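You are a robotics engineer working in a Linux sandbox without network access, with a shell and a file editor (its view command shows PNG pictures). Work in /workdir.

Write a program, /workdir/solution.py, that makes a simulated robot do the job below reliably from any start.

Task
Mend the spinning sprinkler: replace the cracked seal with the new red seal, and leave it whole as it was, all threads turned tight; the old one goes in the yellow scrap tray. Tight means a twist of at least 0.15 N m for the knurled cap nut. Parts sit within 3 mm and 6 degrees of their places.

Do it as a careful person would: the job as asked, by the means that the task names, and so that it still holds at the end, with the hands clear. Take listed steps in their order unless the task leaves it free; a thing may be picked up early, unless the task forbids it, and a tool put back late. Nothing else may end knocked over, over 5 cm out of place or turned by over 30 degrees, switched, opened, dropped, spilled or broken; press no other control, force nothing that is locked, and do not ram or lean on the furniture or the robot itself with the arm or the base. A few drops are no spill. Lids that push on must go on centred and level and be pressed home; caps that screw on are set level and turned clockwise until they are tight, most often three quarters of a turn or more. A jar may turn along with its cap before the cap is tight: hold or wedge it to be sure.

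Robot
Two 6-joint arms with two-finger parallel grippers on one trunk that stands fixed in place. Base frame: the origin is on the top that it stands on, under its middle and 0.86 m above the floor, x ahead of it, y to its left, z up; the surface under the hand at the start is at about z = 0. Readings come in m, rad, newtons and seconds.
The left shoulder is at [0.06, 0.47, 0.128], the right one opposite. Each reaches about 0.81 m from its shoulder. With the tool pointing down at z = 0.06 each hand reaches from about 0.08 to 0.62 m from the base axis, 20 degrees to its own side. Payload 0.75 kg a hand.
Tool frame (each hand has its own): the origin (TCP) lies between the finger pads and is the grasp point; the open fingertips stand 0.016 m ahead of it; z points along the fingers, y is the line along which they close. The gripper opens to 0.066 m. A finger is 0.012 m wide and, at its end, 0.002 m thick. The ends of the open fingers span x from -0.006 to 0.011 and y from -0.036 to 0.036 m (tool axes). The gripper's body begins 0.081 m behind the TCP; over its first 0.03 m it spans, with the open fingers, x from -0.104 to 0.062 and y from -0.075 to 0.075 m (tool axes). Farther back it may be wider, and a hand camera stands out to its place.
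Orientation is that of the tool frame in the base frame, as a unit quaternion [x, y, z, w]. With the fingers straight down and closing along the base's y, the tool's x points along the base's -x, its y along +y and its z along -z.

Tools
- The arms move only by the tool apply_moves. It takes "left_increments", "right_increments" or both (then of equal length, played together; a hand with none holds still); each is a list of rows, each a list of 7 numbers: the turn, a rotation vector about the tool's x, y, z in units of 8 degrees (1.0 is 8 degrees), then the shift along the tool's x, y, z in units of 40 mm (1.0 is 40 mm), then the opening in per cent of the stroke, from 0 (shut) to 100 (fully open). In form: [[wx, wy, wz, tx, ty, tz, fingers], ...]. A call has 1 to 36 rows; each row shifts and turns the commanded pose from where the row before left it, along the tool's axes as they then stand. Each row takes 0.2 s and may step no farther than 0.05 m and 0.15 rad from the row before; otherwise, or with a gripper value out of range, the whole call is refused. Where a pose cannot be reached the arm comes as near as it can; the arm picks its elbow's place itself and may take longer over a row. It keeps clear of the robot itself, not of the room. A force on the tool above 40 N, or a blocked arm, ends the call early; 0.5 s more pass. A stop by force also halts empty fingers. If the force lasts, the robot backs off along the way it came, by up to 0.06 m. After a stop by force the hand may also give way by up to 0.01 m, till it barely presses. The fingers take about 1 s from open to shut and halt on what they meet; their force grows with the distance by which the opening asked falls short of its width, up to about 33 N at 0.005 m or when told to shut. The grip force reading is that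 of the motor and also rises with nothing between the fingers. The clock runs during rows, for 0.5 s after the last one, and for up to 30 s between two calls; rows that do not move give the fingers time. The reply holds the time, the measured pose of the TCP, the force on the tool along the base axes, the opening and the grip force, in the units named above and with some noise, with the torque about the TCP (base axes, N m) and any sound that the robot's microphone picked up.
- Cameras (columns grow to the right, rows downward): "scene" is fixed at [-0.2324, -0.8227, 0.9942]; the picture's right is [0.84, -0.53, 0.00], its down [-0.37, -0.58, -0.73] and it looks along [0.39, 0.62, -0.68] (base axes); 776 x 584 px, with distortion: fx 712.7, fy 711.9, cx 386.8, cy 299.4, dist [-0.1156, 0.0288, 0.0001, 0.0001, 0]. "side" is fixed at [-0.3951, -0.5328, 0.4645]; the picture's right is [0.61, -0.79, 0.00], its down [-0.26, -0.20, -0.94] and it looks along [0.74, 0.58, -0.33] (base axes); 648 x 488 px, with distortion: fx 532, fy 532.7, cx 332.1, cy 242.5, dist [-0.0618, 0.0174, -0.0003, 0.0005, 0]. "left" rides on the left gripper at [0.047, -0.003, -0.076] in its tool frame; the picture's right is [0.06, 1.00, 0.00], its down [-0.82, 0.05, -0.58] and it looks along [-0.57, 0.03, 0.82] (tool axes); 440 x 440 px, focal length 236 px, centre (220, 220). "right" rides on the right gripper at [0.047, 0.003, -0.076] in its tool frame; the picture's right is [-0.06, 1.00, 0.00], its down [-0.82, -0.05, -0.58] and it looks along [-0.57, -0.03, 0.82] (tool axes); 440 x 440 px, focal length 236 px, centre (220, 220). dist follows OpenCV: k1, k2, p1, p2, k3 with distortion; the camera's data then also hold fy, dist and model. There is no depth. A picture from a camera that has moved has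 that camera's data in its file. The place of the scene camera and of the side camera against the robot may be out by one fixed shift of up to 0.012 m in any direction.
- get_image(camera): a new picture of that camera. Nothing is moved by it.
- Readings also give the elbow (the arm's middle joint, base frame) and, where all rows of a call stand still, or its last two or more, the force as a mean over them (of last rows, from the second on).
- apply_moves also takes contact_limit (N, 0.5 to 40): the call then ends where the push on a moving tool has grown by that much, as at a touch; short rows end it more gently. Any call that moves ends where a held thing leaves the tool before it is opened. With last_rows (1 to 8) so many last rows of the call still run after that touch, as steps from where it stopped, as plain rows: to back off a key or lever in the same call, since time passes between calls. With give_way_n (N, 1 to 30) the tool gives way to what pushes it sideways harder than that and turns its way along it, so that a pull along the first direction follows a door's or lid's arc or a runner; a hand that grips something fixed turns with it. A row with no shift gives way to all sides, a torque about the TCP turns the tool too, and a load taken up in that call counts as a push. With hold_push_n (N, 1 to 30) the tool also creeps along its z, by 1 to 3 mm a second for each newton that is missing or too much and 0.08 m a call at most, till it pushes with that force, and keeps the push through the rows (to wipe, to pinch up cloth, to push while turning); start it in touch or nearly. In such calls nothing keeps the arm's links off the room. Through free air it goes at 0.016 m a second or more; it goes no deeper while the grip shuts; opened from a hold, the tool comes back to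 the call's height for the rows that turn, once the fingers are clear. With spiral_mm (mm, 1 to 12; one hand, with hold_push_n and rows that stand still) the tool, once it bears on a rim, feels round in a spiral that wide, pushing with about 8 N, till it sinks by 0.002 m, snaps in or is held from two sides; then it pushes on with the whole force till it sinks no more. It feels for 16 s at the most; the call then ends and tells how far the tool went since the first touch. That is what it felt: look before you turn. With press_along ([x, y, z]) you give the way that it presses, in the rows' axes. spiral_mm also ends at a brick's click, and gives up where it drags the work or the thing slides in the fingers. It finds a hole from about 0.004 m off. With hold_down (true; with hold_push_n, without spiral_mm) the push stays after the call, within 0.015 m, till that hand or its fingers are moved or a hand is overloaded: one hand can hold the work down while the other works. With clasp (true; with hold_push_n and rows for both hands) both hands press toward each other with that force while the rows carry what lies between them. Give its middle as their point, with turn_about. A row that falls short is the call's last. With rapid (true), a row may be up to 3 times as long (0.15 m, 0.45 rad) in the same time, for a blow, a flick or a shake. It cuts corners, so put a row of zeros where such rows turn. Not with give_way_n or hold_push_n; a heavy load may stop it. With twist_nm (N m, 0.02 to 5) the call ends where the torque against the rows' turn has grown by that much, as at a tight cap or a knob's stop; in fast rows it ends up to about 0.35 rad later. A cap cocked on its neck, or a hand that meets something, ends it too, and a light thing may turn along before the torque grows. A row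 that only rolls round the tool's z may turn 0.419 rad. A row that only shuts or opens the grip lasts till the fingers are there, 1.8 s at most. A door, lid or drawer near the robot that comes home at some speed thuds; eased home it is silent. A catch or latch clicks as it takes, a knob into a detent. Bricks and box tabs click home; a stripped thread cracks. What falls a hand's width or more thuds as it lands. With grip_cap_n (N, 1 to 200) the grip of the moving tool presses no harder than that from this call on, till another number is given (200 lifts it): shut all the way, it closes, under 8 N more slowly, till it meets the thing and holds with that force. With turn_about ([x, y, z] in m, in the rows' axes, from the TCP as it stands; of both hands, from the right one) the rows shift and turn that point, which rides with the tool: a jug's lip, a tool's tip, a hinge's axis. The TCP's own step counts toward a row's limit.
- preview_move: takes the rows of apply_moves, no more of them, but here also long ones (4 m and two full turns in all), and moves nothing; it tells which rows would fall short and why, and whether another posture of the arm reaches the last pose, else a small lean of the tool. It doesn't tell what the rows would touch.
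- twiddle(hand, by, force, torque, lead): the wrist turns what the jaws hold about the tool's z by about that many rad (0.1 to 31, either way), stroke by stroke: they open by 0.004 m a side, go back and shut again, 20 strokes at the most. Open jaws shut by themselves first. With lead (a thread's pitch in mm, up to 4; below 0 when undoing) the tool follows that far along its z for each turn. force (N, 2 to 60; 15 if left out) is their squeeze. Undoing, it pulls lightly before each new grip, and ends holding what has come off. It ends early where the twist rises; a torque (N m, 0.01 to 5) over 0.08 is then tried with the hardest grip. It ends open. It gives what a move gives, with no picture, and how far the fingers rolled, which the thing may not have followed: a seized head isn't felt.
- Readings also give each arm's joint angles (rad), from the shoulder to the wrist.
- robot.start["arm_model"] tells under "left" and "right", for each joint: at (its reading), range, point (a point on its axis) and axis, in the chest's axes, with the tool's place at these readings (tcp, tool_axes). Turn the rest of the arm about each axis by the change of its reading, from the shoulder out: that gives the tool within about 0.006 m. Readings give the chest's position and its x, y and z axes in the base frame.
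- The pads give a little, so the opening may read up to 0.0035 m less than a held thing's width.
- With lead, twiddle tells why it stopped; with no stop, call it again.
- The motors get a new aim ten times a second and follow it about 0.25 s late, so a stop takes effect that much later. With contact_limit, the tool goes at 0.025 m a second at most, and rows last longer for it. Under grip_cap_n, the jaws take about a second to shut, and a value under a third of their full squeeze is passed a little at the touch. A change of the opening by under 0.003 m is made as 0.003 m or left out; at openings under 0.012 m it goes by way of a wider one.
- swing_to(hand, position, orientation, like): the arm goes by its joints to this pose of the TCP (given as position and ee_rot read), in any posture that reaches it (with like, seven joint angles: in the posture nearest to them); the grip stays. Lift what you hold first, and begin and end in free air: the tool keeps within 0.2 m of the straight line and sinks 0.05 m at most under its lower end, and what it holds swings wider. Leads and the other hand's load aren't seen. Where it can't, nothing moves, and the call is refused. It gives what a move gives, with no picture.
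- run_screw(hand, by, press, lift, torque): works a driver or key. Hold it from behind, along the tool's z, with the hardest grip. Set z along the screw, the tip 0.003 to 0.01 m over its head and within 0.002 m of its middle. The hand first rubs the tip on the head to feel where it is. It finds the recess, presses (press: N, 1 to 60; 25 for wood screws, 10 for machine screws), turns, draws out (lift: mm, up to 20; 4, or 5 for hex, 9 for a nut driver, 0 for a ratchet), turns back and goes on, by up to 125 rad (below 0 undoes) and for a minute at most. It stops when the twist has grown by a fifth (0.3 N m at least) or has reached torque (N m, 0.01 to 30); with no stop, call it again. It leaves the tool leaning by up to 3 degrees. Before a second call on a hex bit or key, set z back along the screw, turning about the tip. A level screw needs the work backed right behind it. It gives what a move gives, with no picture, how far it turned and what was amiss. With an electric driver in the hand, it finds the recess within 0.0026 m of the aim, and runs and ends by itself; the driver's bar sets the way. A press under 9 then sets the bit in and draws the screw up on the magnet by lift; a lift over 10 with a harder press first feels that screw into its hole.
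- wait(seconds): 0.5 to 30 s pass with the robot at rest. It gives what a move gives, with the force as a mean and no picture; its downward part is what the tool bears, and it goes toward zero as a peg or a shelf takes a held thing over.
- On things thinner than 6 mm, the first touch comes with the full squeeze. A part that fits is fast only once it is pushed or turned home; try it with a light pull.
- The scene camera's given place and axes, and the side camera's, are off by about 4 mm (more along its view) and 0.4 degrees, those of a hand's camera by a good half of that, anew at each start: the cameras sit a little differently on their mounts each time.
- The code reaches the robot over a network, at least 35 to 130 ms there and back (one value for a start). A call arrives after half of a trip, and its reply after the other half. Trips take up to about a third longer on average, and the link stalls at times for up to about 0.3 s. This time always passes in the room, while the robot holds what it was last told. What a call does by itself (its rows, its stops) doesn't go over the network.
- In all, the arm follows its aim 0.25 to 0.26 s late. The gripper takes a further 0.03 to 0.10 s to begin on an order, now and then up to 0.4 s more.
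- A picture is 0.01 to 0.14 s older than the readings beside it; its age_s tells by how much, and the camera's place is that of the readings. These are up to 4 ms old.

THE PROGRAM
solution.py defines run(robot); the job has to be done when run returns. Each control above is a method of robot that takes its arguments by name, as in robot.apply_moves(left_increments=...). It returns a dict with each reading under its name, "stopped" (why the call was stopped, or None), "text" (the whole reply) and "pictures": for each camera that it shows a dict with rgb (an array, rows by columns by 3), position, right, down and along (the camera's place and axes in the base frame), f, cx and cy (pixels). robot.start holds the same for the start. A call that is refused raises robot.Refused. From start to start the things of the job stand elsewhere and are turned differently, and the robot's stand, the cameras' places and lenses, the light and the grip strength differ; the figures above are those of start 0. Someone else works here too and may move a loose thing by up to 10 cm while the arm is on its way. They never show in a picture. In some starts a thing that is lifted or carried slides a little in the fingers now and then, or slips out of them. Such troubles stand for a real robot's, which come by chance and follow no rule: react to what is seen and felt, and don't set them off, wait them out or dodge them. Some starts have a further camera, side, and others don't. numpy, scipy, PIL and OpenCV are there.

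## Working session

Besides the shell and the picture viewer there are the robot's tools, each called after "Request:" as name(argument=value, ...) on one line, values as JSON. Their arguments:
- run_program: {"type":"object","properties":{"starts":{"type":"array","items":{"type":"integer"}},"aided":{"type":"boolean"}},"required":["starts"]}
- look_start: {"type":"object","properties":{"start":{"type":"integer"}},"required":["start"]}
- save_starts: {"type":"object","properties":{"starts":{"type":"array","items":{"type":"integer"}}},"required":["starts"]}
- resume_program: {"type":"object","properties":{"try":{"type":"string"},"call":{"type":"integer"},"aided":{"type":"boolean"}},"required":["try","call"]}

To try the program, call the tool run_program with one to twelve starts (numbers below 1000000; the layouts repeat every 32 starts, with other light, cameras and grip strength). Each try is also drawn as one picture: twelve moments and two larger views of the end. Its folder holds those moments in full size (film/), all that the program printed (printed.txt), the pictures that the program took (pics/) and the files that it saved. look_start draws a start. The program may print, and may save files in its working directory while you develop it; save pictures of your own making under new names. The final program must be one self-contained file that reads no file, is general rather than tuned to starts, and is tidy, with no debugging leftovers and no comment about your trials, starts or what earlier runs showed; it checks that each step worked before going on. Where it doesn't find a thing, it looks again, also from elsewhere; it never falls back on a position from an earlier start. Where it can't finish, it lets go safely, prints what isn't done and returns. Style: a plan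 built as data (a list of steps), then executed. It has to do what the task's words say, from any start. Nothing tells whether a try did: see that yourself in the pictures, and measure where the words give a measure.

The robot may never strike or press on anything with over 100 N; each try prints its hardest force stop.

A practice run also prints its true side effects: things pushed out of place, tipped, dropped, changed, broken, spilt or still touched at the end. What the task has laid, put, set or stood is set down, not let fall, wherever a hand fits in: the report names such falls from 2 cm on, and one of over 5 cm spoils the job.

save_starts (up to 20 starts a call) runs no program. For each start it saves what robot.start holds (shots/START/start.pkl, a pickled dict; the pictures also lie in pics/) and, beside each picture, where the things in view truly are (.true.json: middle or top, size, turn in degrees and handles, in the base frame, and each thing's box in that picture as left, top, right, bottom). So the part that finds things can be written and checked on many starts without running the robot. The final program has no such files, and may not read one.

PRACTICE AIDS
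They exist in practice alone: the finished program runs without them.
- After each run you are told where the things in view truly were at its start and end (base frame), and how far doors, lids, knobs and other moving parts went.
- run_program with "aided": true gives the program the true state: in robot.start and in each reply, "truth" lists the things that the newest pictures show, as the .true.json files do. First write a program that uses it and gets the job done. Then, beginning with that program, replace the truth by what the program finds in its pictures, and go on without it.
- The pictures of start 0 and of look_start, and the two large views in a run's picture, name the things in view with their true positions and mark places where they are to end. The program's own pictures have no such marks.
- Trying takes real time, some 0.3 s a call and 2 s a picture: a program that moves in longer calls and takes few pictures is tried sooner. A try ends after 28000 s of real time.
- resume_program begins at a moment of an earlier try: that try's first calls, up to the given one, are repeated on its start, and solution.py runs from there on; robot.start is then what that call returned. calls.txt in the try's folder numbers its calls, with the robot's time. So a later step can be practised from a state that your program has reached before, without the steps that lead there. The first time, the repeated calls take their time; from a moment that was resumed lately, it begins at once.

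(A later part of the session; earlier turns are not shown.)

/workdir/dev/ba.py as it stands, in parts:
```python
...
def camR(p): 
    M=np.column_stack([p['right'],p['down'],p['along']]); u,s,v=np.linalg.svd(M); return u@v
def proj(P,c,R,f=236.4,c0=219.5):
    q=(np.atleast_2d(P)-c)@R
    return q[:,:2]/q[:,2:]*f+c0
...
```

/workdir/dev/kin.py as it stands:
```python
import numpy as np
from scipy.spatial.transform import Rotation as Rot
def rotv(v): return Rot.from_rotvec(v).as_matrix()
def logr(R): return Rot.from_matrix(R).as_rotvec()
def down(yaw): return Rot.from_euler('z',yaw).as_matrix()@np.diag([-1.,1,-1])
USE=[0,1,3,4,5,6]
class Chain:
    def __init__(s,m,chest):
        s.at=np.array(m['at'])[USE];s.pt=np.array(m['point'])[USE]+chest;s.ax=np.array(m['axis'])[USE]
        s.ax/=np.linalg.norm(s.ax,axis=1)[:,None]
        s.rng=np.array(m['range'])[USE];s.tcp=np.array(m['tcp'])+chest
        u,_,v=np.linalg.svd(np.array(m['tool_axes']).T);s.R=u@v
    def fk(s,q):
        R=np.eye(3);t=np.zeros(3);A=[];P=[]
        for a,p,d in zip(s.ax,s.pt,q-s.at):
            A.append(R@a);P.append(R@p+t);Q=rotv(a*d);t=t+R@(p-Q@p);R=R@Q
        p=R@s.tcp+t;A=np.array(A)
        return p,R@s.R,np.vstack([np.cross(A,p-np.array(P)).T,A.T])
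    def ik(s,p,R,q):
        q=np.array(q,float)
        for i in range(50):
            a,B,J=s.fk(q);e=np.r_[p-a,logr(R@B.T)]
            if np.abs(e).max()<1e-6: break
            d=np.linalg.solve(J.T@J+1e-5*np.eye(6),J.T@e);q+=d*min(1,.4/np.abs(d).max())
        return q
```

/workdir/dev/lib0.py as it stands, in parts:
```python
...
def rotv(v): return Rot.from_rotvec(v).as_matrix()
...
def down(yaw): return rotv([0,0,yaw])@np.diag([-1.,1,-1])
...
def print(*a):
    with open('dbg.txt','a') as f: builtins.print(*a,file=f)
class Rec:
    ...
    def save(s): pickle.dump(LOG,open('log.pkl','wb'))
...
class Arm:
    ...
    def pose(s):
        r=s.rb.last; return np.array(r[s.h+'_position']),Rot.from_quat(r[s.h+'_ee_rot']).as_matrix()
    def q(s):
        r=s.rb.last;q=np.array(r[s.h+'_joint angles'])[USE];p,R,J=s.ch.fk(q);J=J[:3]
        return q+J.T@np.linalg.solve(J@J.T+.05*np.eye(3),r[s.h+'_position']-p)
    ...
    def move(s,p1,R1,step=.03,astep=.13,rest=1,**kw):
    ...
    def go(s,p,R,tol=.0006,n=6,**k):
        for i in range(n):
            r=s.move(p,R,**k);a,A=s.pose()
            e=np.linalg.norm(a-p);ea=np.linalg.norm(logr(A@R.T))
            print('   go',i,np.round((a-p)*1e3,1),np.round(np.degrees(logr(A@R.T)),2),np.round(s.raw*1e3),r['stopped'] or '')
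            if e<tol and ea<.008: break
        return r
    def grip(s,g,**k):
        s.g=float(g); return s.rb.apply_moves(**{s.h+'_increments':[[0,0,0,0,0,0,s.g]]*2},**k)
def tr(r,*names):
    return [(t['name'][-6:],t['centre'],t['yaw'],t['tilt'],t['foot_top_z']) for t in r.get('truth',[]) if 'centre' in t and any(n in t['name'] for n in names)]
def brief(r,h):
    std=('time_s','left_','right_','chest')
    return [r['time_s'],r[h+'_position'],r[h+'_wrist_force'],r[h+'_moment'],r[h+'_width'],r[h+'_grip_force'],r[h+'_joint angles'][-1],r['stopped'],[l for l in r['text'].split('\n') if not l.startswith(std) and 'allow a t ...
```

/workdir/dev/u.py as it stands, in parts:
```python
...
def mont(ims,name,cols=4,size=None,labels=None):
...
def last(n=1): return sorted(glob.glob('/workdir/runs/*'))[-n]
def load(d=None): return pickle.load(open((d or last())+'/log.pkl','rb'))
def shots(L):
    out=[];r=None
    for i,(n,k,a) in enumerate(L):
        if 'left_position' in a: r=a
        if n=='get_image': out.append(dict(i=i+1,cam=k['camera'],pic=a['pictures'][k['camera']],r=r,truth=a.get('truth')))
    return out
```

View /workdir/v.png

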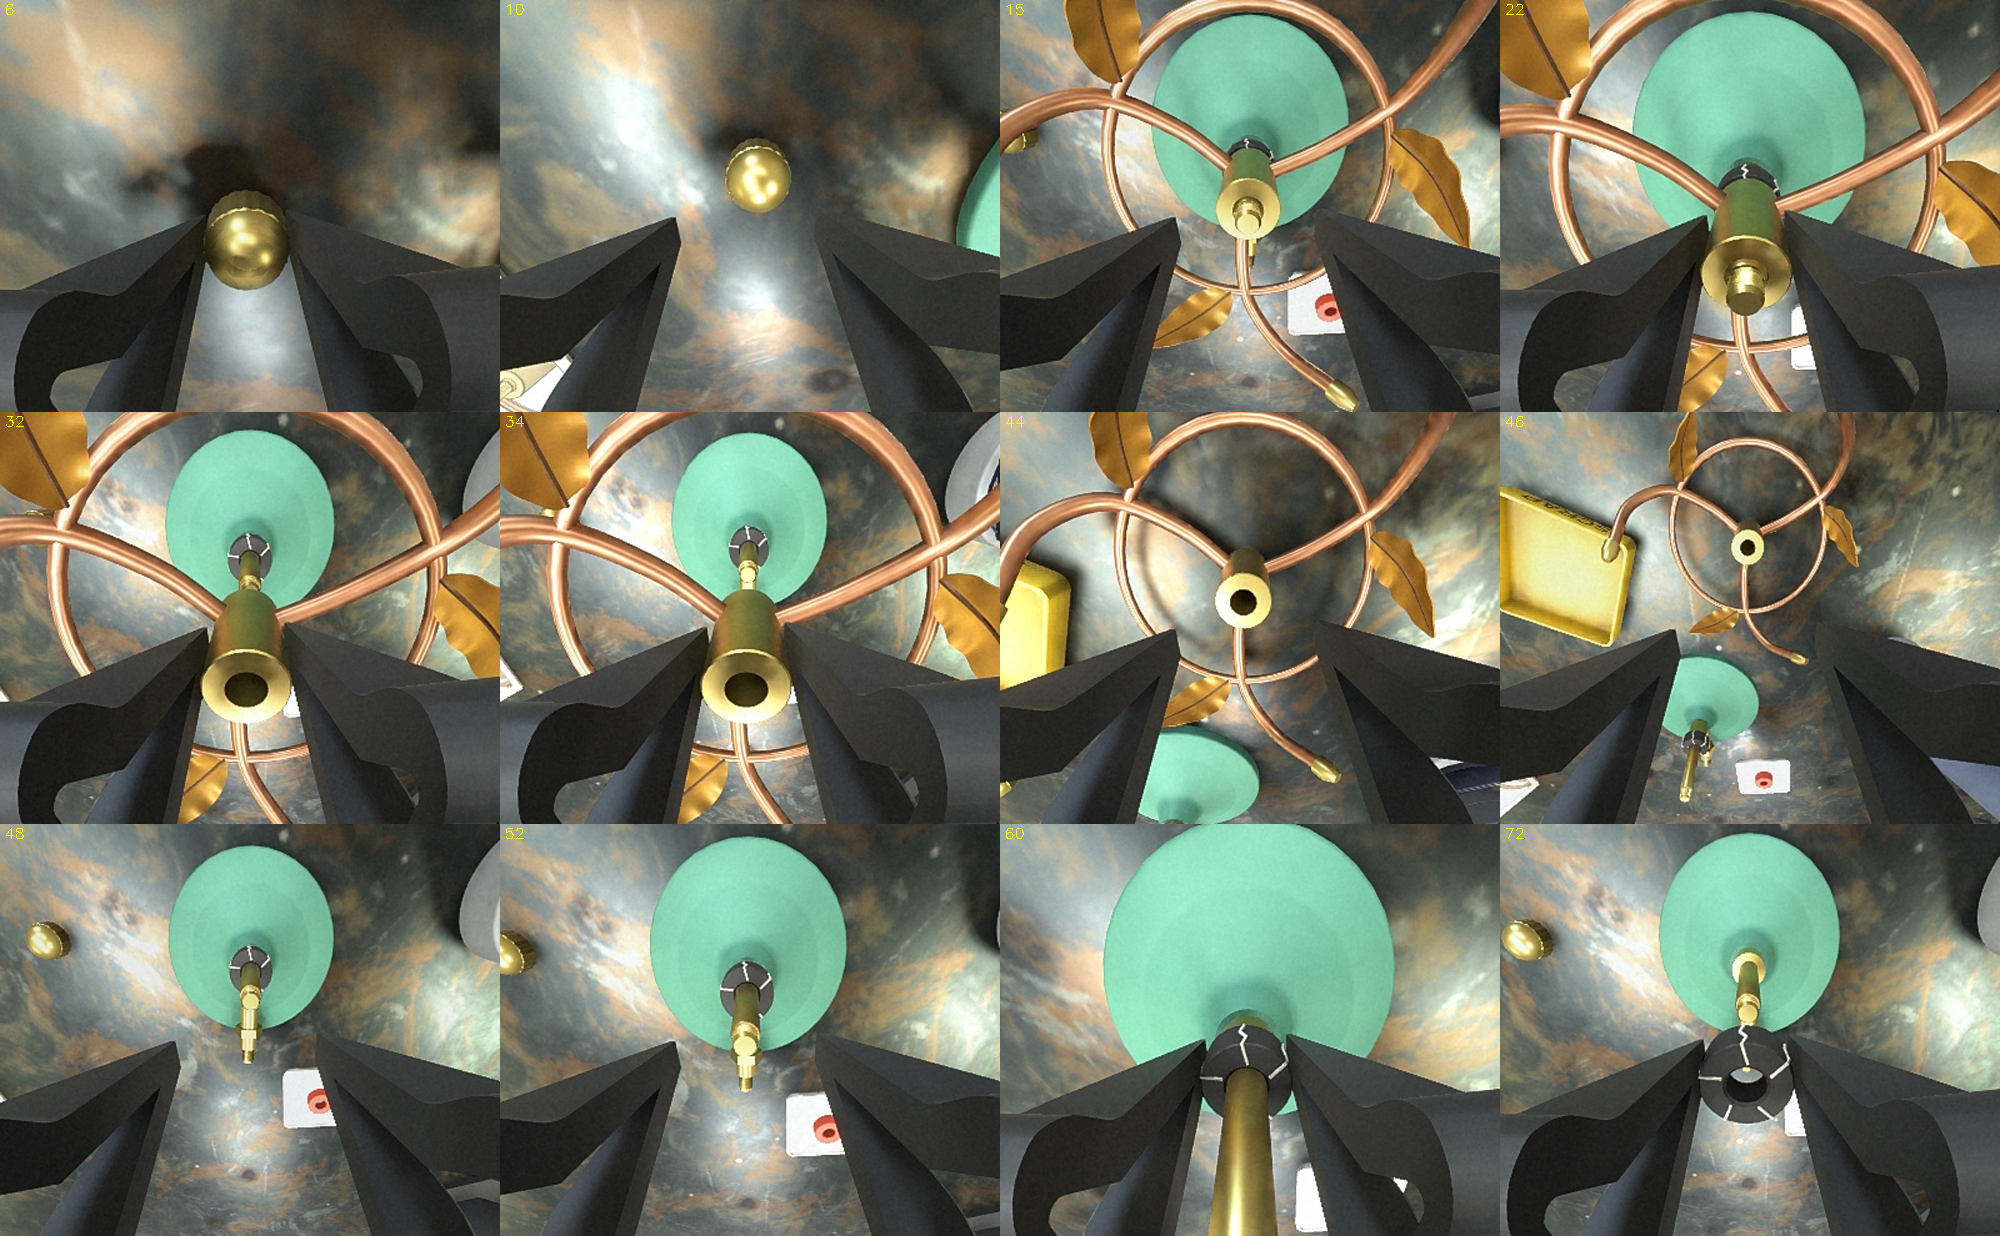

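```bash
cd /workdir && cat > dev/e.py <<'E'
def run(robot):
    rb=Rec(robot)
    model=robot.start['arm_model']
    def look(tag,*n):
        r=rb.get_image(camera='right');print(tag,rb.n,brief(rb.last,'right')[1:3],[t[1:4] for t in tr(r,*n)])
    try:
        A=Arm(rb,'right',model);A.g=0
        E=rotv(np.radians([-2.35,1,0]))
        c=np.array([.2165,-.0432,0]);R=E.T@down(1.2)
        def trials(name,z0,offs,deep):
            for o in offs:
                d=np.r_[o,0]*1e-3
                A.go(c+d+[0,0,z0+.007],R,tol=.0008,n=6,step=.008)
                p=A.pose()[0]
                r=A.move(c+d+[0,0,z0-deep],R,step=.002,contact_limit=6)
                print(o,'from',np.round((p-c-[0,0,z0])*1e3,1),'to',np.round((A.pose()[0]-c-[0,0,z0])*1e3,1),bool(r['stopped']));look('   ',name,'foot')
                if r['stopped']:
                    r=rb.apply_moves(right_increments=[[0,0,0,0,0,0,0]]*10,hold_push_n=5,spiral_mm=5)
                    print('   spiral',np.round((A.pose()[0]-c-[0,0,z0])*1e3,1),brief(r,'right')[-1]);look('   ',name,'foot')
                    A.slack=A.slack*0
                p=A.pose()[0];p[2]=z0+.012
                A.move(p,R,step=.004)
        trials('crack',.154,[(0,0),(1.5,0),(0,1.5),(-2.5,0),(0,-2.5),(3.5,0),(0,4)],.02)
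        t=np.array([.26,-.24,0])
        A.move(c+[0,0,.2],R);A.move(t+[0,0,.2],R);A.move(t+[0,0,.05],R);A.move(t+[0,0,.005],R,step=.003,contact_limit=4);look('tray','crack');A.grip(65);A.move(t+[0,0,.12],R);look('tray','crack')
        pr=np.array([.081,-.2008,0])
        A.move(pr+[0,0,.12],R);A.go(pr+[0,0,.085],R,tol=.002);A.go(pr+[0,0,.044],R,step=.008);A.grip(0);look('grip','rotor')
        A.move(pr+[0,0,.22],R);A.move(c+[0,0,.22],R);look('over','rotor')
        trials('rotor',.19,[(0,0),(1.5,0),(0,1.5),(-2.5,0),(0,-2.5),(3.5,0)],.03)
    finally: rb.save()
E
cat dev/lib0.py dev/e.py > solution.py
```

```text
(no output)
```

Request:
resume_program(try="007_start0", call=177, aided=true)

```text
start 0: the program ran to its end; ended at 574 s after 151 calls; force stops 0; side effects: sp rotor is still touched; picture: runs/008_start0/film.png
truly, at the start (base frame, m): sprinkler foot middle [0.227, -0.047, 0.073], turned -63.0 degrees; red seal middle [0.211, 0.13, 0.011], turned -109.0 degrees; sprinkler rotor middle [0.214, -0.052, 0.125], turned -63.0 degrees; knurled cap nut middle [0.222, -0.05, 0.149], turned -63.0 degrees; cracked seal middle [0.222, -0.05, 0.077], turned -63.0 degrees; yellow scrap tray top [0.262, -0.247, 0.004], turned -47.0 degrees; yellow scrap tray middle [0.262, -0.247, 0.014], turned -47.0 degrees; spares dish middle [0.211, 0.13, 0.004], turned -109.0 degrees; sprinkler leaflet middle [0.606, -0.229, 0.133], turned -105.0 degrees
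truly, at the end (base frame, m): sprinkler foot middle [0.227, -0.053, 0.073], turned -59.0 degrees; red seal middle [0.211, 0.13, 0.011], turned -109.0 degrees; sprinkler rotor middle [0.229, -0.017, 0.161], turned -43.0 degrees; knurled cap nut middle [0.378, -0.127, 0.013], turned -69.0 degrees; cracked seal middle [0.26, -0.251, 0.011], turned -72.0 degrees; yellow scrap tray top [0.262, -0.247, 0.004], turned -47.0 degrees; spares dish middle [0.211, 0.13, 0.004], turned -109.0 degrees; yellow scrap tray middle [0.262, -0.247, 0.014], turned -47.0 degrees; sprinkler leaflet middle [0.606, -0.229, 0.133], turned -105.0 degrees
```

```bash
cd /workdir; cat $(ls -d runs/* | tail -1)/dbg.txt | grep -v ' go ' | cut -c1-300
```

```text
(0, 0) from [-0.1 -0.4  6.8] to [-0.4 -2.  -3.8] True
    7 [[0.2161, -0.0452, 0.1502], [-3.1, -10.1, -5.1]] [([0.227, -0.047, 0.073], -60.0, 0), ([0.222, -0.051, 0.143], -60.0, 0)]
   spiral [  0.    0.1 -69.2] ['the right tool went since the first touch: [0.0001, 0.0001, -0.0394]', 'stopped in row 10 (right hand): it sank and bears again, or is held from two sides; the commanded pose is now the measured one']
    9 [[0.2165, -0.0431, 0.0848], [3.5, 7.6, 7.1]] [([0.227, -0.047, 0.073], -60.0, 0), ([0.222, -0.05, 0.078], -60.0, 3)]
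(1.5, 0) from [ 0.8 -0.3  7.5] to [0.8 0.1 7.6] True
    18 [[0.2173, -0.0431, 0.1616], [2.5, 6.4, 2.8]] [([0.227, -0.047, 0.073], -60.0, 0), ([0.223, -0.049, 0.154], -61.0, 1)]
   spiral [  0.1  -0.1 -22.3] ['the right tool went since the first touch: [-0.0006, -0.0009, -0.0177]', 'stopped in row 10 (right hand): it sank and bears again, or is held from two sides; the commanded pose is now the measured one']
    20 [[0.2166, -0.0433, 0.1317], [0.9, 5.0, 3.5]] [([0.227, -0.047, 0.073], -60.0, 0), ([0.222, -0.049, 0.124], -60.0, 1)]
(0, 1.5) from [0.6 1.4 6.6] to [-0.2 -0.7 -3.2] True
    28 [[0.2163, -0.0439, 0.1508], [-4.0, -11.0, -4.0]] [([0.227, -0.047, 0.073], -60.0, 0), ([0.222, -0.05, 0.143], -60.0, 0)]
   spiral [  0.    0.5 -56. ] ['the right tool went since the first touch: [0.0, 0.0, -0.0498]', 'stopped in row 10 (right hand): it sank and bears again, or is held from two sides; the commanded pose is now the measured one']
    30 [[0.2165, -0.0427, 0.098], [1.9, 8.3, 3.4]] [([0.227, -0.047, 0.073], -60.0, 0), ([0.222, -0.05, 0.091], -60.0, 4)]
(-2.5, 0) from [-2.2 -0.1  6.8] to [-2.6 -0.8  6.1] True
    37 [[0.2139, -0.044, 0.1601], [-3.5, -6.8, -4.1]] [([0.225, -0.05, 0.073], -61.0, 0), ([0.22, -0.05, 0.152], -60.0, 3)]
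   spiral [-2.  -1.8 -4.4] ['the right tool went since the first touch: [0.0004, -0.001, -0.0098]', 'stops so far: 1', 'stopped in row 10 (right hand): it sank and bears again, or is held from two sides; the commanded pose is now the measured one']
    39 [[0.2145, -0.045, 0.1496], [3.1, 7.0, 8.1]] [([0.225, -0.05, 0.073], -61.0, 0), ([0.22, -0.051, 0.142], -61.0, 2)]
(0, -2.5) from [ 0.  -2.9  8.3] to [ 0.1 -4.3  8. ] True
    48 [[0.2166, -0.0475, 0.162], [-5.0, -11.9, -4.5]] [([0.225, -0.05, 0.073], -61.0, 0), ([0.222, -0.054, 0.154], -61.0, 2)]
   spiral [ -1.8  -2.3 -61.4] ['the right tool went since the first touch: [-0.0017, 0.0005, -0.0656]', 'stops so far: 1']
    50 [[0.2147, -0.0455, 0.0926], [-3.5, 0.5, 5.4]] [([0.225, -0.05, 0.073], -61.0, 0), ([0.221, -0.053, 0.086], -61.0, 3)]
(3.5, 0) from [ 3.4 -0.7  7.3] to [ 2.8 -2.4  7.9] True
    58 [[0.2193, -0.0456, 0.1619], [-3.4, -10.9, -5.0]] [([0.228, -0.053, 0.073], -59.0, 0), ([0.225, -0.052, 0.155], -61.0, 5)]
   spiral [ 0.8 -4.9 -7.7] ['the right tool went since the first touch: [-0.0024, -0.004, -0.0143]', 'stops so far: 2', 'stopped in row 10 (right hand): it sank and bears again, or is held from two sides; the commanded pose is now the measured one']
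    60 [[0.2173, -0.0481, 0.1463], [-1.3, -1.3, -1.0]] [([0.228, -0.053, 0.073], -59.0, 0), ([0.223, -0.055, 0.139], -62.0, 2)]
(0, 4) from [0.3 3.6 6.5] to [0.5 3.7 6.3] True
    68 [[0.217, -0.0395, 0.1603], [-1.4, -3.2, -2.1]] [([0.228, -0.053, 0.073], -59.0, 0), ([0.223, -0.046, 0.153], -62.0, 1)]
   spiral [ 5.3  8.2 -6.2] ['the right tool went since the first touch: [0.0046, 0.0044, -0.0117]', 'stops so far: 2', 'stopped in row 10 (right hand): it sank and bears again, or is held from two sides; the commanded pose is now the measured one']
    70 [[0.2218, -0.035, 0.1478], [1.8, 8.1, 4.1]] [([0.228, -0.053, 0.073], -59.0, 0), ([0.229, -0.04, 0.141], -61.0, 53)]
tray 76 [[0.2604, -0.2384, 0.0257], [0.1, 0.9, 5.6]] [([0.265, -0.241, 0.019], -63.0, 48)]
tray 79 [[0.2599, -0.2391, 0.1276], [0.3, 1.1, -7.2]] [([0.26, -0.251, 0.011], -72.0, 0)]
grip 88 [[0.081, -0.2022, 0.043], [-1.1, 0.1, 4.7]] [([0.082, -0.21, 0.041], -60.0, 0)]
over 91 [[0.2153, -0.0414, 0.215], [-6.4, -13.0, -9.2]] [([0.214, -0.048, 0.213], -60.0, 0)]
(0, 0) from [-0.4 -0.2  7.2] to [-1.9 -1.5  4. ] True
    96 [[0.2146, -0.0447, 0.194], [-3.9, -11.7, -8.5]] [([0.228, -0.053, 0.073], -59.0, 0), ([0.213, -0.052, 0.192], -60.0, 0)]
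   spiral [  0.4  -4.6 -17.1] ['the right tool went since the first touch: [0.0017, -0.0058, -0.0152]', 'stops so far: 2', 'stopped in row 10 (right hand): it sank and bears again, or is held from two sides; the commanded pose is now the measured one']
    98 [[0.2169, -0.0478, 0.1729], [2.4, 8.7, 9.8]] [([0.228, -0.053, 0.073], -59.0, 0), ([0.216, -0.051, 0.172], -66.0, 10)]
(1.5, 0) from [0.3 0.9 8.4] to [ 1.1 -0.8  3.6] True
    107 [[0.2176, -0.044, 0.1936], [-4.5, -12.2, -9.0]] [([0.228, -0.053, 0.073], -59.0, 0), ([0.218, -0.045, 0.192], -67.0, 8)]
   spiral [ 2.2  1.7 -5.6] ['the right tool went since the first touch: [0.0007, 0.0, -0.0032]', 'stops so far: 2', 'stopped in row 8 (right hand): the held thing left the tool; the commanded pose is now the measured one']
    109 [[0.2187, -0.0415, 0.1844], [2.1, 10.3, 7.2]] [([0.228, -0.053, 0.073], -59.0, 0), ([0.233, -0.031, 0.173], -66.0, 45)]
(0, 1.5) from [-0.1  1.6  7. ] to [-0.6 -0.5  7.3] True
    117 [[0.2159, -0.0437, 0.1973], [-1.6, -4.3, -1.3]] [([0.228, -0.053, 0.073], -59.0, 0), ([0.229, -0.019, 0.164], -45.0, 62)]
   spiral [ 3.9  6.8 -2. ] ['the right tool went since the first touch: [0.0026, 0.0056, -0.0015]', 'stops so far: 2']
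    119 [[0.2204, -0.0364, 0.188], [6.8, 12.8, 21.7]] [([0.228, -0.053, 0.073], -59.0, 0), ([0.23, -0.018, 0.162], -44.0, 64)]
(-2.5, 0) from [-2.8  0.5  7.3] to [-3.   0.7  8.6] True
    126 [[0.2135, -0.0425, 0.1986], [-1.0, -3.5, -2.4]] [([0.228, -0.053, 0.073], -59.0, 0), ([0.229, -0.019, 0.163], -46.0, 62)]
   spiral [ 5.4  3.3 -1.8] ['the right tool went since the first touch: [0.0061, 0.0008, -0.0019]', 'stops so far: 2']
    128 [[0.2219, -0.0399, 0.1882], [4.8, 7.6, 14.3]] [([0.228, -0.053, 0.073], -59.0, 0), ([0.231, -0.019, 0.164], -46.0, 62)]
(0, -2.5) from [ 1.5 -3.5  6.1] to [ 1.6 -2.6  5.9] True
    137 [[0.2181, -0.0458, 0.1959], [2.4, 10.5, 4.8]] [([0.228, -0.053, 0.073], -59.0, 0), ([0.229, -0.02, 0.164], -46.0, 61)]
   spiral [-6.7  3.9  1.6] ['the right tool went since the first touch: [-0.0099, 0.0047, 0.0014]', 'stops so far: 2']
    139 [[0.2098, -0.0393, 0.1916], [1.7, 5.5, 16.5]] [([0.228, -0.053, 0.073], -59.0, 0), ([0.227, -0.019, 0.164], -49.0, 61)]
(3.5, 0) from [3.6 0.  7.9] to [3.5 0.7 3.3] True
    148 [[0.22, -0.0425, 0.1933], [4.1, 13.3, 6.5]] [([0.227, -0.053, 0.073], -59.0, 0), ([0.229, -0.018, 0.162], -45.0, 63)]
   spiral [3.6 4.1 0.1] ['the right tool went since the first touch: [-0.0001, 0.0042, -0.0004]', 'stops so far: 2']
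    150 [[0.2201, -0.0391, 0.1901], [-0.8, -2.6, 9.1]] [([0.227, -0.053, 0.073], -59.0, 0), ([0.229, -0.018, 0.163], -46.0, 62)]
```

```bash
cd /workdir && cat > dev/e.py <<'E'
def roll(A,to,dz=0,speed=.35,**k):
    d=to-A.q()[5];n=int(np.ceil(abs(d)/speed))
    return A.rb.apply_moves(**{A.h+'_increments':[[0,0,float(np.degrees(d/n)/8),0,0,dz/n/.04,A.g]]*n},**k)
def run(robot):
    rb=Rec(robot);out=[]
    A=Arm(rb,'right',rb.start['arm_model']);B=Arm(rb,'left',rb.start['arm_model'])
    def look(tag,*n):
        r=rb.get_image(camera='right');print(tag,rb.n,brief(rb.last,'right')[1:8],[t[1:5] for t in tr(r,*n)])
    try:
      if rb.start['time_s']<1:
        B.move(np.array([.3,.12,.25]),down(-np.pi/2)@rotv([0,-.5,0]))
        A.move(np.array([.3,-.08,.27]),down(np.pi/2))
        for g in (100,40,0):
            A.grip(g);rb.get_image(camera='left');rb.get_image(camera='right')
        A.grip(60);A.move(np.array([.3,-.05,.27]),down(0));rb.get_image(camera='left')
        B.move(np.array([.25,.25,.25]),down(-1))
        R=down(1.2)
        for mode in range(6):
            A.move(np.array([.22,-.04,.25]),R);A.move(np.array([.22,-.04,.24]),R)
            for i in range(24):
                p=A.pose()[0];q=A.q()
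                n=[1,4,1,1,1,1][mode];d=[.002,.002,.0005,.00002,.002,0][mode]
                k=dict(contact_limit=39) if mode==4 else {}
                r=rb.apply_moves(right_increments=[[0,0,(.5*(-1)**i if mode==5 else 0),0,0,d/n/.04,60]]*n,**k)
                out.append(np.r_[mode,A.pose()[0]-p,A.q()-q])
        np.save('id2.npy',np.array(out))
      else:
        A.g=0
        E=rotv(np.radians([-2.35,1,0]))
        c=np.array([.217,-.0425,0]);R=E.T@down(1.2)
        A.go(c+[0,0,.178],R,tol=.001,step=.008);look('hover','nut')
        for z in (.174,.171,.169,.167,.165):
            A.move(c+[0,0,z],R,rest=0);look('z%g'%z,'nut')
        roll(A,2.8,dz=.001);look('turn','nut','foot')
        for i in range(9):
            A.grip(60);roll(A,-2.8)
            p,R=A.pose();yaw=np.arctan2(-R[0,1],R[1,1])
            A.go(c+[0,0,.162-.0013*i],E.T@down(yaw),tol=.0015,n=3)
            A.grip(0)
            r=roll(A,2.8,dz=.0015,twist_nm=.2,speed=.25);look('turn','nut','foot','rotor')
    finally: rb.save()
E
cat dev/lib0.py dev/e.py > solution.py
```

```text
(no output)
```

Request:
run_program(starts=[3], aided=true)

```text
start 3: the program ran to its end; ended at 162 s after 171 calls; force stops 0; side effects: none; picture: runs/009_start3/film.png
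truly, at the start (base frame, m): sprinkler foot middle [0.192, -0.023, 0.073], turned -94.0 degrees; red seal middle [0.154, 0.151, 0.011], turned -106.0 degrees; sprinkler rotor middle [0.178, -0.02, 0.125], turned -94.0 degrees; knurled cap nut middle [0.186, -0.022, 0.149], turned -94.0 degrees; cracked seal middle [0.186, -0.022, 0.077], turned -94.0 degrees; yellow scrap tray top [0.222, -0.249, 0.004], turned -109.0 degrees; sprinkler leaflet middle [0.464, -0.111, 0.133], turned -84.0 degrees; yellow scrap tray middle [0.222, -0.249, 0.014], turned -109.0 degrees; spares dish middle [0.154, 0.151, 0.004], turned -106.0 degrees
truly, at the end (base frame, m): sprinkler foot middle [0.192, -0.023, 0.073], turned -94.0 degrees; red seal middle [0.154, 0.151, 0.011], turned -106.0 degrees; sprinkler rotor middle [0.178, -0.02, 0.125], turned -94.0 degrees; knurled cap nut middle [0.186, -0.022, 0.149], turned -94.0 degrees; cracked seal middle [0.186, -0.022, 0.077], turned -94.0 degrees; yellow scrap tray top [0.222, -0.249, 0.004], turned -109.0 degrees; sprinkler leaflet middle [0.464, -0.111, 0.133], turned -84.0 degrees; spares dish middle [0.154, 0.151, 0.004], turned -106.0 degrees; yellow scrap tray middle [0.222, -0.249, 0.014], turned -109.0 degrees
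```

Request:
resume_program(try="006_start0", call=106, aided=true)

```text
start 0: the program ran to its end; ended at 300 s after 86 calls; force stops 0; side effects: sp nut is still touched; picture: runs/010_start0/film.png
truly, at the start (base frame, m): sprinkler foot middle [0.227, -0.047, 0.073], turned -63.0 degrees; red seal middle [0.211, 0.13, 0.011], turned -109.0 degrees; sprinkler rotor middle [0.214, -0.052, 0.125], turned -63.0 degrees; knurled cap nut middle [0.222, -0.05, 0.149], turned -63.0 degrees; cracked seal middle [0.222, -0.05, 0.077], turned -63.0 degrees; yellow scrap tray top [0.262, -0.247, 0.004], turned -47.0 degrees; yellow scrap tray middle [0.262, -0.247, 0.014], turned -47.0 degrees; spares dish middle [0.211, 0.13, 0.004], turned -109.0 degrees; sprinkler leaflet middle [0.606, -0.229, 0.133], turned -105.0 degrees
truly, at the end (base frame, m): sprinkler foot middle [0.227, -0.047, 0.073], turned -60.0 degrees; red seal middle [0.211, 0.13, 0.011], turned -109.0 degrees; sprinkler rotor middle [0.215, -0.052, 0.125], turned -60.0 degrees; knurled cap nut middle [0.222, -0.05, 0.149], turned -72.0 degrees; cracked seal middle [0.222, -0.05, 0.077], turned -60.0 degrees; yellow scrap tray top [0.262, -0.247, 0.004], turned -47.0 degrees; spares dish middle [0.211, 0.13, 0.004], turned -109.0 degrees; yellow scrap tray middle [0.262, -0.247, 0.014], turned -47.0 degrees; sprinkler leaflet middle [0.606, -0.229, 0.133], turned -105.0 degrees
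```

```bash
cd /workdir; cat $(ls -d runs/* | tail -1)/dbg.txt | grep -v ' go ' | cut -c1-400; python3 - <<'E'
import sys;sys.path.insert(0,'dev')
from u import *
np.set_printoptions(suppress=True,linewidth=160,precision=2)
D=np.load(last(2)+'/id2.npy')
for m in range(6):
    d=D[D[:,0]==m][:,1:]*1e3;print(m,d.mean(0),d.std(0))
S=shots(load(last(2)))
mont([S[i]['pic']['rgb'] for i in (0,2,4,6,3,5)],'v.png',3,(600,600))
E
```

```text
hover 3 [[0.2169, -0.0421, 0.1785], [1.2, 4.8, -4.1], [-0.14, 0.01, -0.02], 0.0261, 33.1, 0.023, None] [([0.223, -0.048, 0.168], -72.0, 0, [0.155, 0.182])]
z0.174 5 [[0.2172, -0.0419, 0.1741], [0.5, 1.4, 4.3], [-0.26, 0.16, -0.02], 0.0261, 33.2, 0.023, None] [([0.223, -0.048, 0.164], -72.0, 0, [0.151, 0.177])]
z0.171 7 [[0.2168, -0.0425, 0.1708], [-0.2, 1.4, 3.2], [-0.15, 0.05, -0.06], 0.0261, 32.6, 0.014, None] [([0.223, -0.049, 0.16], -71.0, 0, [0.147, 0.173])]
z0.169 9 [[0.2167, -0.0433, 0.1674], [3.1, 11.1, 1.2], [-0.25, 0.19, 0.04], 0.0261, 33.2, 0.017, None] [([0.222, -0.05, 0.158], -72.0, 0, [0.145, 0.171])]
z0.167 11 [[0.2167, -0.0433, 0.1674], [3.3, 9.6, 0.9], [-0.28, 0.32, 0.03], 0.0261, 32.6, 0.019, None] [([0.222, -0.05, 0.158], -72.0, 0, [0.145, 0.171])]
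z0.165 13 [[0.2167, -0.0434, 0.1674], [2.6, 9.3, 5.7], [-0.58, 0.06, 0.06], 0.0261, 32.8, 0.019, None] [([0.222, -0.05, 0.158], -72.0, 0, [0.145, 0.171])]
turn 15 [[0.2166, -0.0423, 0.1668], [-0.5, 2.2, -5.0], [-0.26, 0.06, 0.02], 0.0261, 33.4, 2.793, None] [([0.227, -0.047, 0.073], -60.0, 0, [0.0, 0.146]), ([0.222, -0.05, 0.157], 128.0, 0, [0.144, 0.17])]
turn 22 [[0.2169, -0.0426, 0.1602], [-4.3, -13.1, -0.8], [0.11, 0.24, 0.04], 0.0261, 33.2, 2.791, None] [([0.227, -0.047, 0.073], -60.0, 0, [0.0, 0.146]), ([0.215, -0.053, 0.125], -60.0, 0, [0.084, 0.167]), ([0.222, -0.05, 0.156], 166.0, 0, [0.143, 0.169])]
turn 30 [[0.2166, -0.0419, 0.1596], [-1.4, -0.6, 7.2], [-0.4, 0.24, 0.06], 0.0264, 33.0, 2.791, None] [([0.227, -0.047, 0.073], -60.0, 0, [0.0, 0.146]), ([0.215, -0.053, 0.125], -60.0, 0, [0.084, 0.167]), ([0.222, -0.05, 0.154], -155.0, 0, [0.141, 0.167])]
turn 38 [[0.217, -0.0423, 0.1581], [-3.4, -9.5, 2.6], [-0.15, 0.19, 0.03], 0.027, 32.8, 2.786, None] [([0.227, -0.047, 0.073], -60.0, 0, [0.0, 0.146]), ([0.215, -0.053, 0.125], -60.0, 0, [0.084, 0.167]), ([0.222, -0.05, 0.153], -114.0, 0, [0.14, 0.166])]
turn 46 [[0.2169, -0.0419, 0.157], [0.1, -8.4, 1.7], [-0.22, 0.39, 0.05], 0.027, 33.6, 2.793, None] [([0.227, -0.047, 0.073], -60.0, 0, [0.0, 0.146]), ([0.215, -0.052, 0.125], -60.0, 0, [0.084, 0.167]), ([0.222, -0.05, 0.152], -74.0, 0, [0.139, 0.165])]
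turn 54 [[0.2169, -0.042, 0.1557], [-1.2, -3.9, 3.1], [-0.42, 0.28, 0.04], 0.027, 32.9, 2.789, None] [([0.227, -0.047, 0.073], -60.0, 0, [0.0, 0.146]), ([0.215, -0.052, 0.125], -60.0, 0, [0.084, 0.167]), ([0.222, -0.05, 0.15], -32.0, 0, [0.137, 0.163])]
turn 62 [[0.2168, -0.0423, 0.1541], [-0.2, -1.1, 3.3], [-0.38, 0.28, 0.0], 0.0267, 33.0, 2.787, None] [([0.227, -0.047, 0.073], -60.0, 0, [0.0, 0.146]), ([0.215, -0.052, 0.125], -60.0, 0, [0.084, 0.167]), ([0.222, -0.05, 0.149], 9.0, 0, [0.136, 0.162])]
turn 70 [[0.2181, -0.043, 0.1546], [2.0, 6.6, 6.0], [-0.34, 0.16, -0.32], 0.0261, 33.3, -1.319, 'stopped in row 8 (right hand): the torque grew by the amount asked; the commanded pose is now the measured one'] [([0.227, -0.047, 0.073], -60.0, 0, [0.0, 0.146]), ([0.215, -0.052, 0.125], -60.0, 0, [0.084, 0.167]), ([0.222, -0.05, 0.149], -69.0, 0, [0.136, 0.162])]
turn 78 [[0.2198, -0.0405, 0.1541], [0.4, -0.8, -1.7], [0.28, -0.22, -0.23], 0.0261, 32.9, -2.484, 'stopped in row 3 (right hand): the torque grew by the amount asked; the commanded pose is now the measured one'] [([0.227, -0.047, 0.073], -60.0, 0, [0.0, 0.146]), ([0.215, -0.052, 0.125], -60.0, 0, [0.084, 0.167]), ([0.222, -0.05, 0.149], -72.0, 0, [0.136, 0.162])]
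turn 86 [[0.2177, -0.0418, 0.1507], [0.2, -1.0, 0.2], [0.29, -0.07, -0.08], 0.0261, 33.1, -2.468, 'stopped in row 3 (right hand): the torque grew by the amount asked; the commanded pose is now the measured one'] [([0.227, -0.047, 0.073], -60.0, 0, [0.0, 0.146]), ([0.215, -0.052, 0.125], -60.0, 0, [0.084, 0.167]), ([0.222, -0.05, 0.149], -72.0, 0, [0.136, 0.162])]
0 [-0.01  0.   -1.88  0.05 -0.9   7.7  -0.08 -6.99 -0.04] [0.17 0.28 0.65 0.19 1.01 2.75 0.37 1.5  0.35]
1 [-0.    0.01 -1.88 -0.04 -0.92  7.71  0.1  -7.06 -0.  ] [0.15 0.24 0.58 0.24 0.68 2.27 0.38 1.28 0.  ]
2 [-0.03 -0.02 -0.42  0.02 -0.63  2.39  0.01 -2.03 -0.  ] [0.1  0.21 0.66 0.11 0.64 2.56 0.05 1.93 0.  ]
3 [-0.01 -0.05  0.08  0.   -0.38  0.3  -0.02 -0.2   0.  ] [0.09 0.06 0.09 0.14 0.29 0.45 0.08 0.51 0.  ]
4 [ 0.    0.01 -1.92  0.03 -0.87  7.76 -0.02 -7.08  0.  ] [0.16 0.23 0.69 0.23 0.89 2.77 0.16 1.65 0.  ]
5 [ 0.03 -0.05  0.13 -0.04 -0.38  0.14 -0.12 -0.21  0.04] [ 0.27  0.36  0.37  0.51  0.44  1.35  2.07  2.61 57.59]
```

View /workdir/v.png

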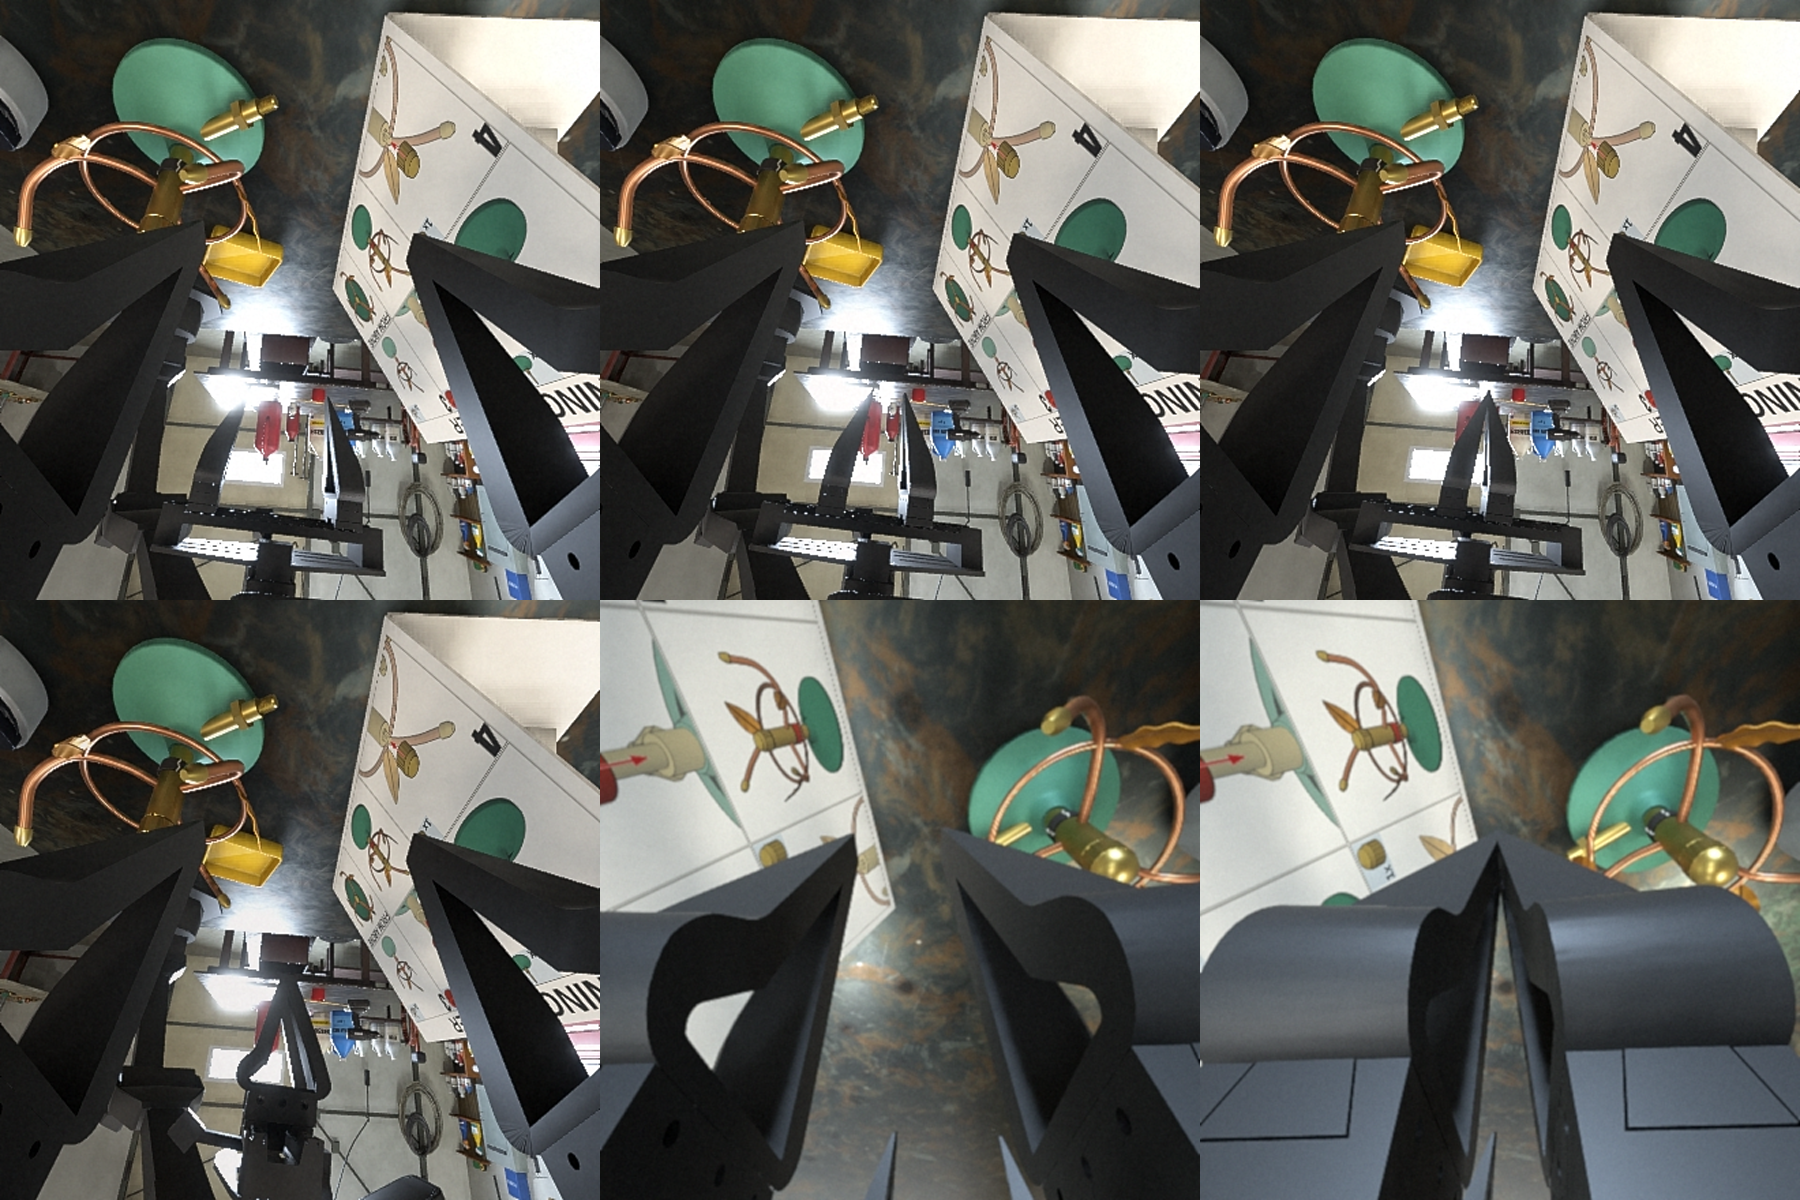

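```bash
cd /workdir
python3 - <<'E'
import sys;sys.path.insert(0,'dev')
from u import *
from kin import *
from ba import *
np.set_printoptions(suppress=True,linewidth=160,precision=4)
out=[]
for h in ('left','right'):
    A=[];M=[];T=[]
    for s in range(32):
        S=pickle.load(open(f'shots/{s}/start.pkl','rb'));p=S['pictures'][h];A.append(p['rgb'].astype(np.float32))
        R=Rot.from_quat(S[h+'_ee_rot']).as_matrix();M.append(R.T@camR(p));T.append(R.T@(p['position']-S[h+'_position']))
    print(h,np.mean(M,0).T,np.mean(T,0),np.std(T,0))
    m=np.mean(A,0);im=cv2.resize(np.clip(m*2,0,255).astype(np.uint8),None,fx=2,fy=2,interpolation=cv2.INTER_CUBIC)
    for P in [(x,y,.016) for x in (-.006,.006) for y in (-.033,.033)]+[(0,0,0)]:
        u,v=proj(np.array(P),np.mean(T,0),np.mean(M,0))[0];cv2.circle(im,(int(u*2+1),int(v*2+1)),2,(255,0,0),-1)
    out.append(im)
mont(out,'v.png',2)
mont([pickle.load(open(f'shots/{s}/start.pkl','rb'))['pictures']['right']['rgb'] for s in range(32)],'v2.png',8,(250,250))
E
```

```text
left [[ 0.0598  0.9982 -0.0002]
 [-0.8165  0.0488 -0.5753]
 [-0.5743  0.0346  0.8179]] [ 0.0471 -0.0027 -0.0754] [0.0005 0.0004 0.0002]
right [[-0.06    0.9982 -0.0003]
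 [-0.8166 -0.0493 -0.5751]
 [-0.5741 -0.0343  0.8181]] [ 0.047   0.0028 -0.0756] [0.0003 0.0003 0.0002]
```

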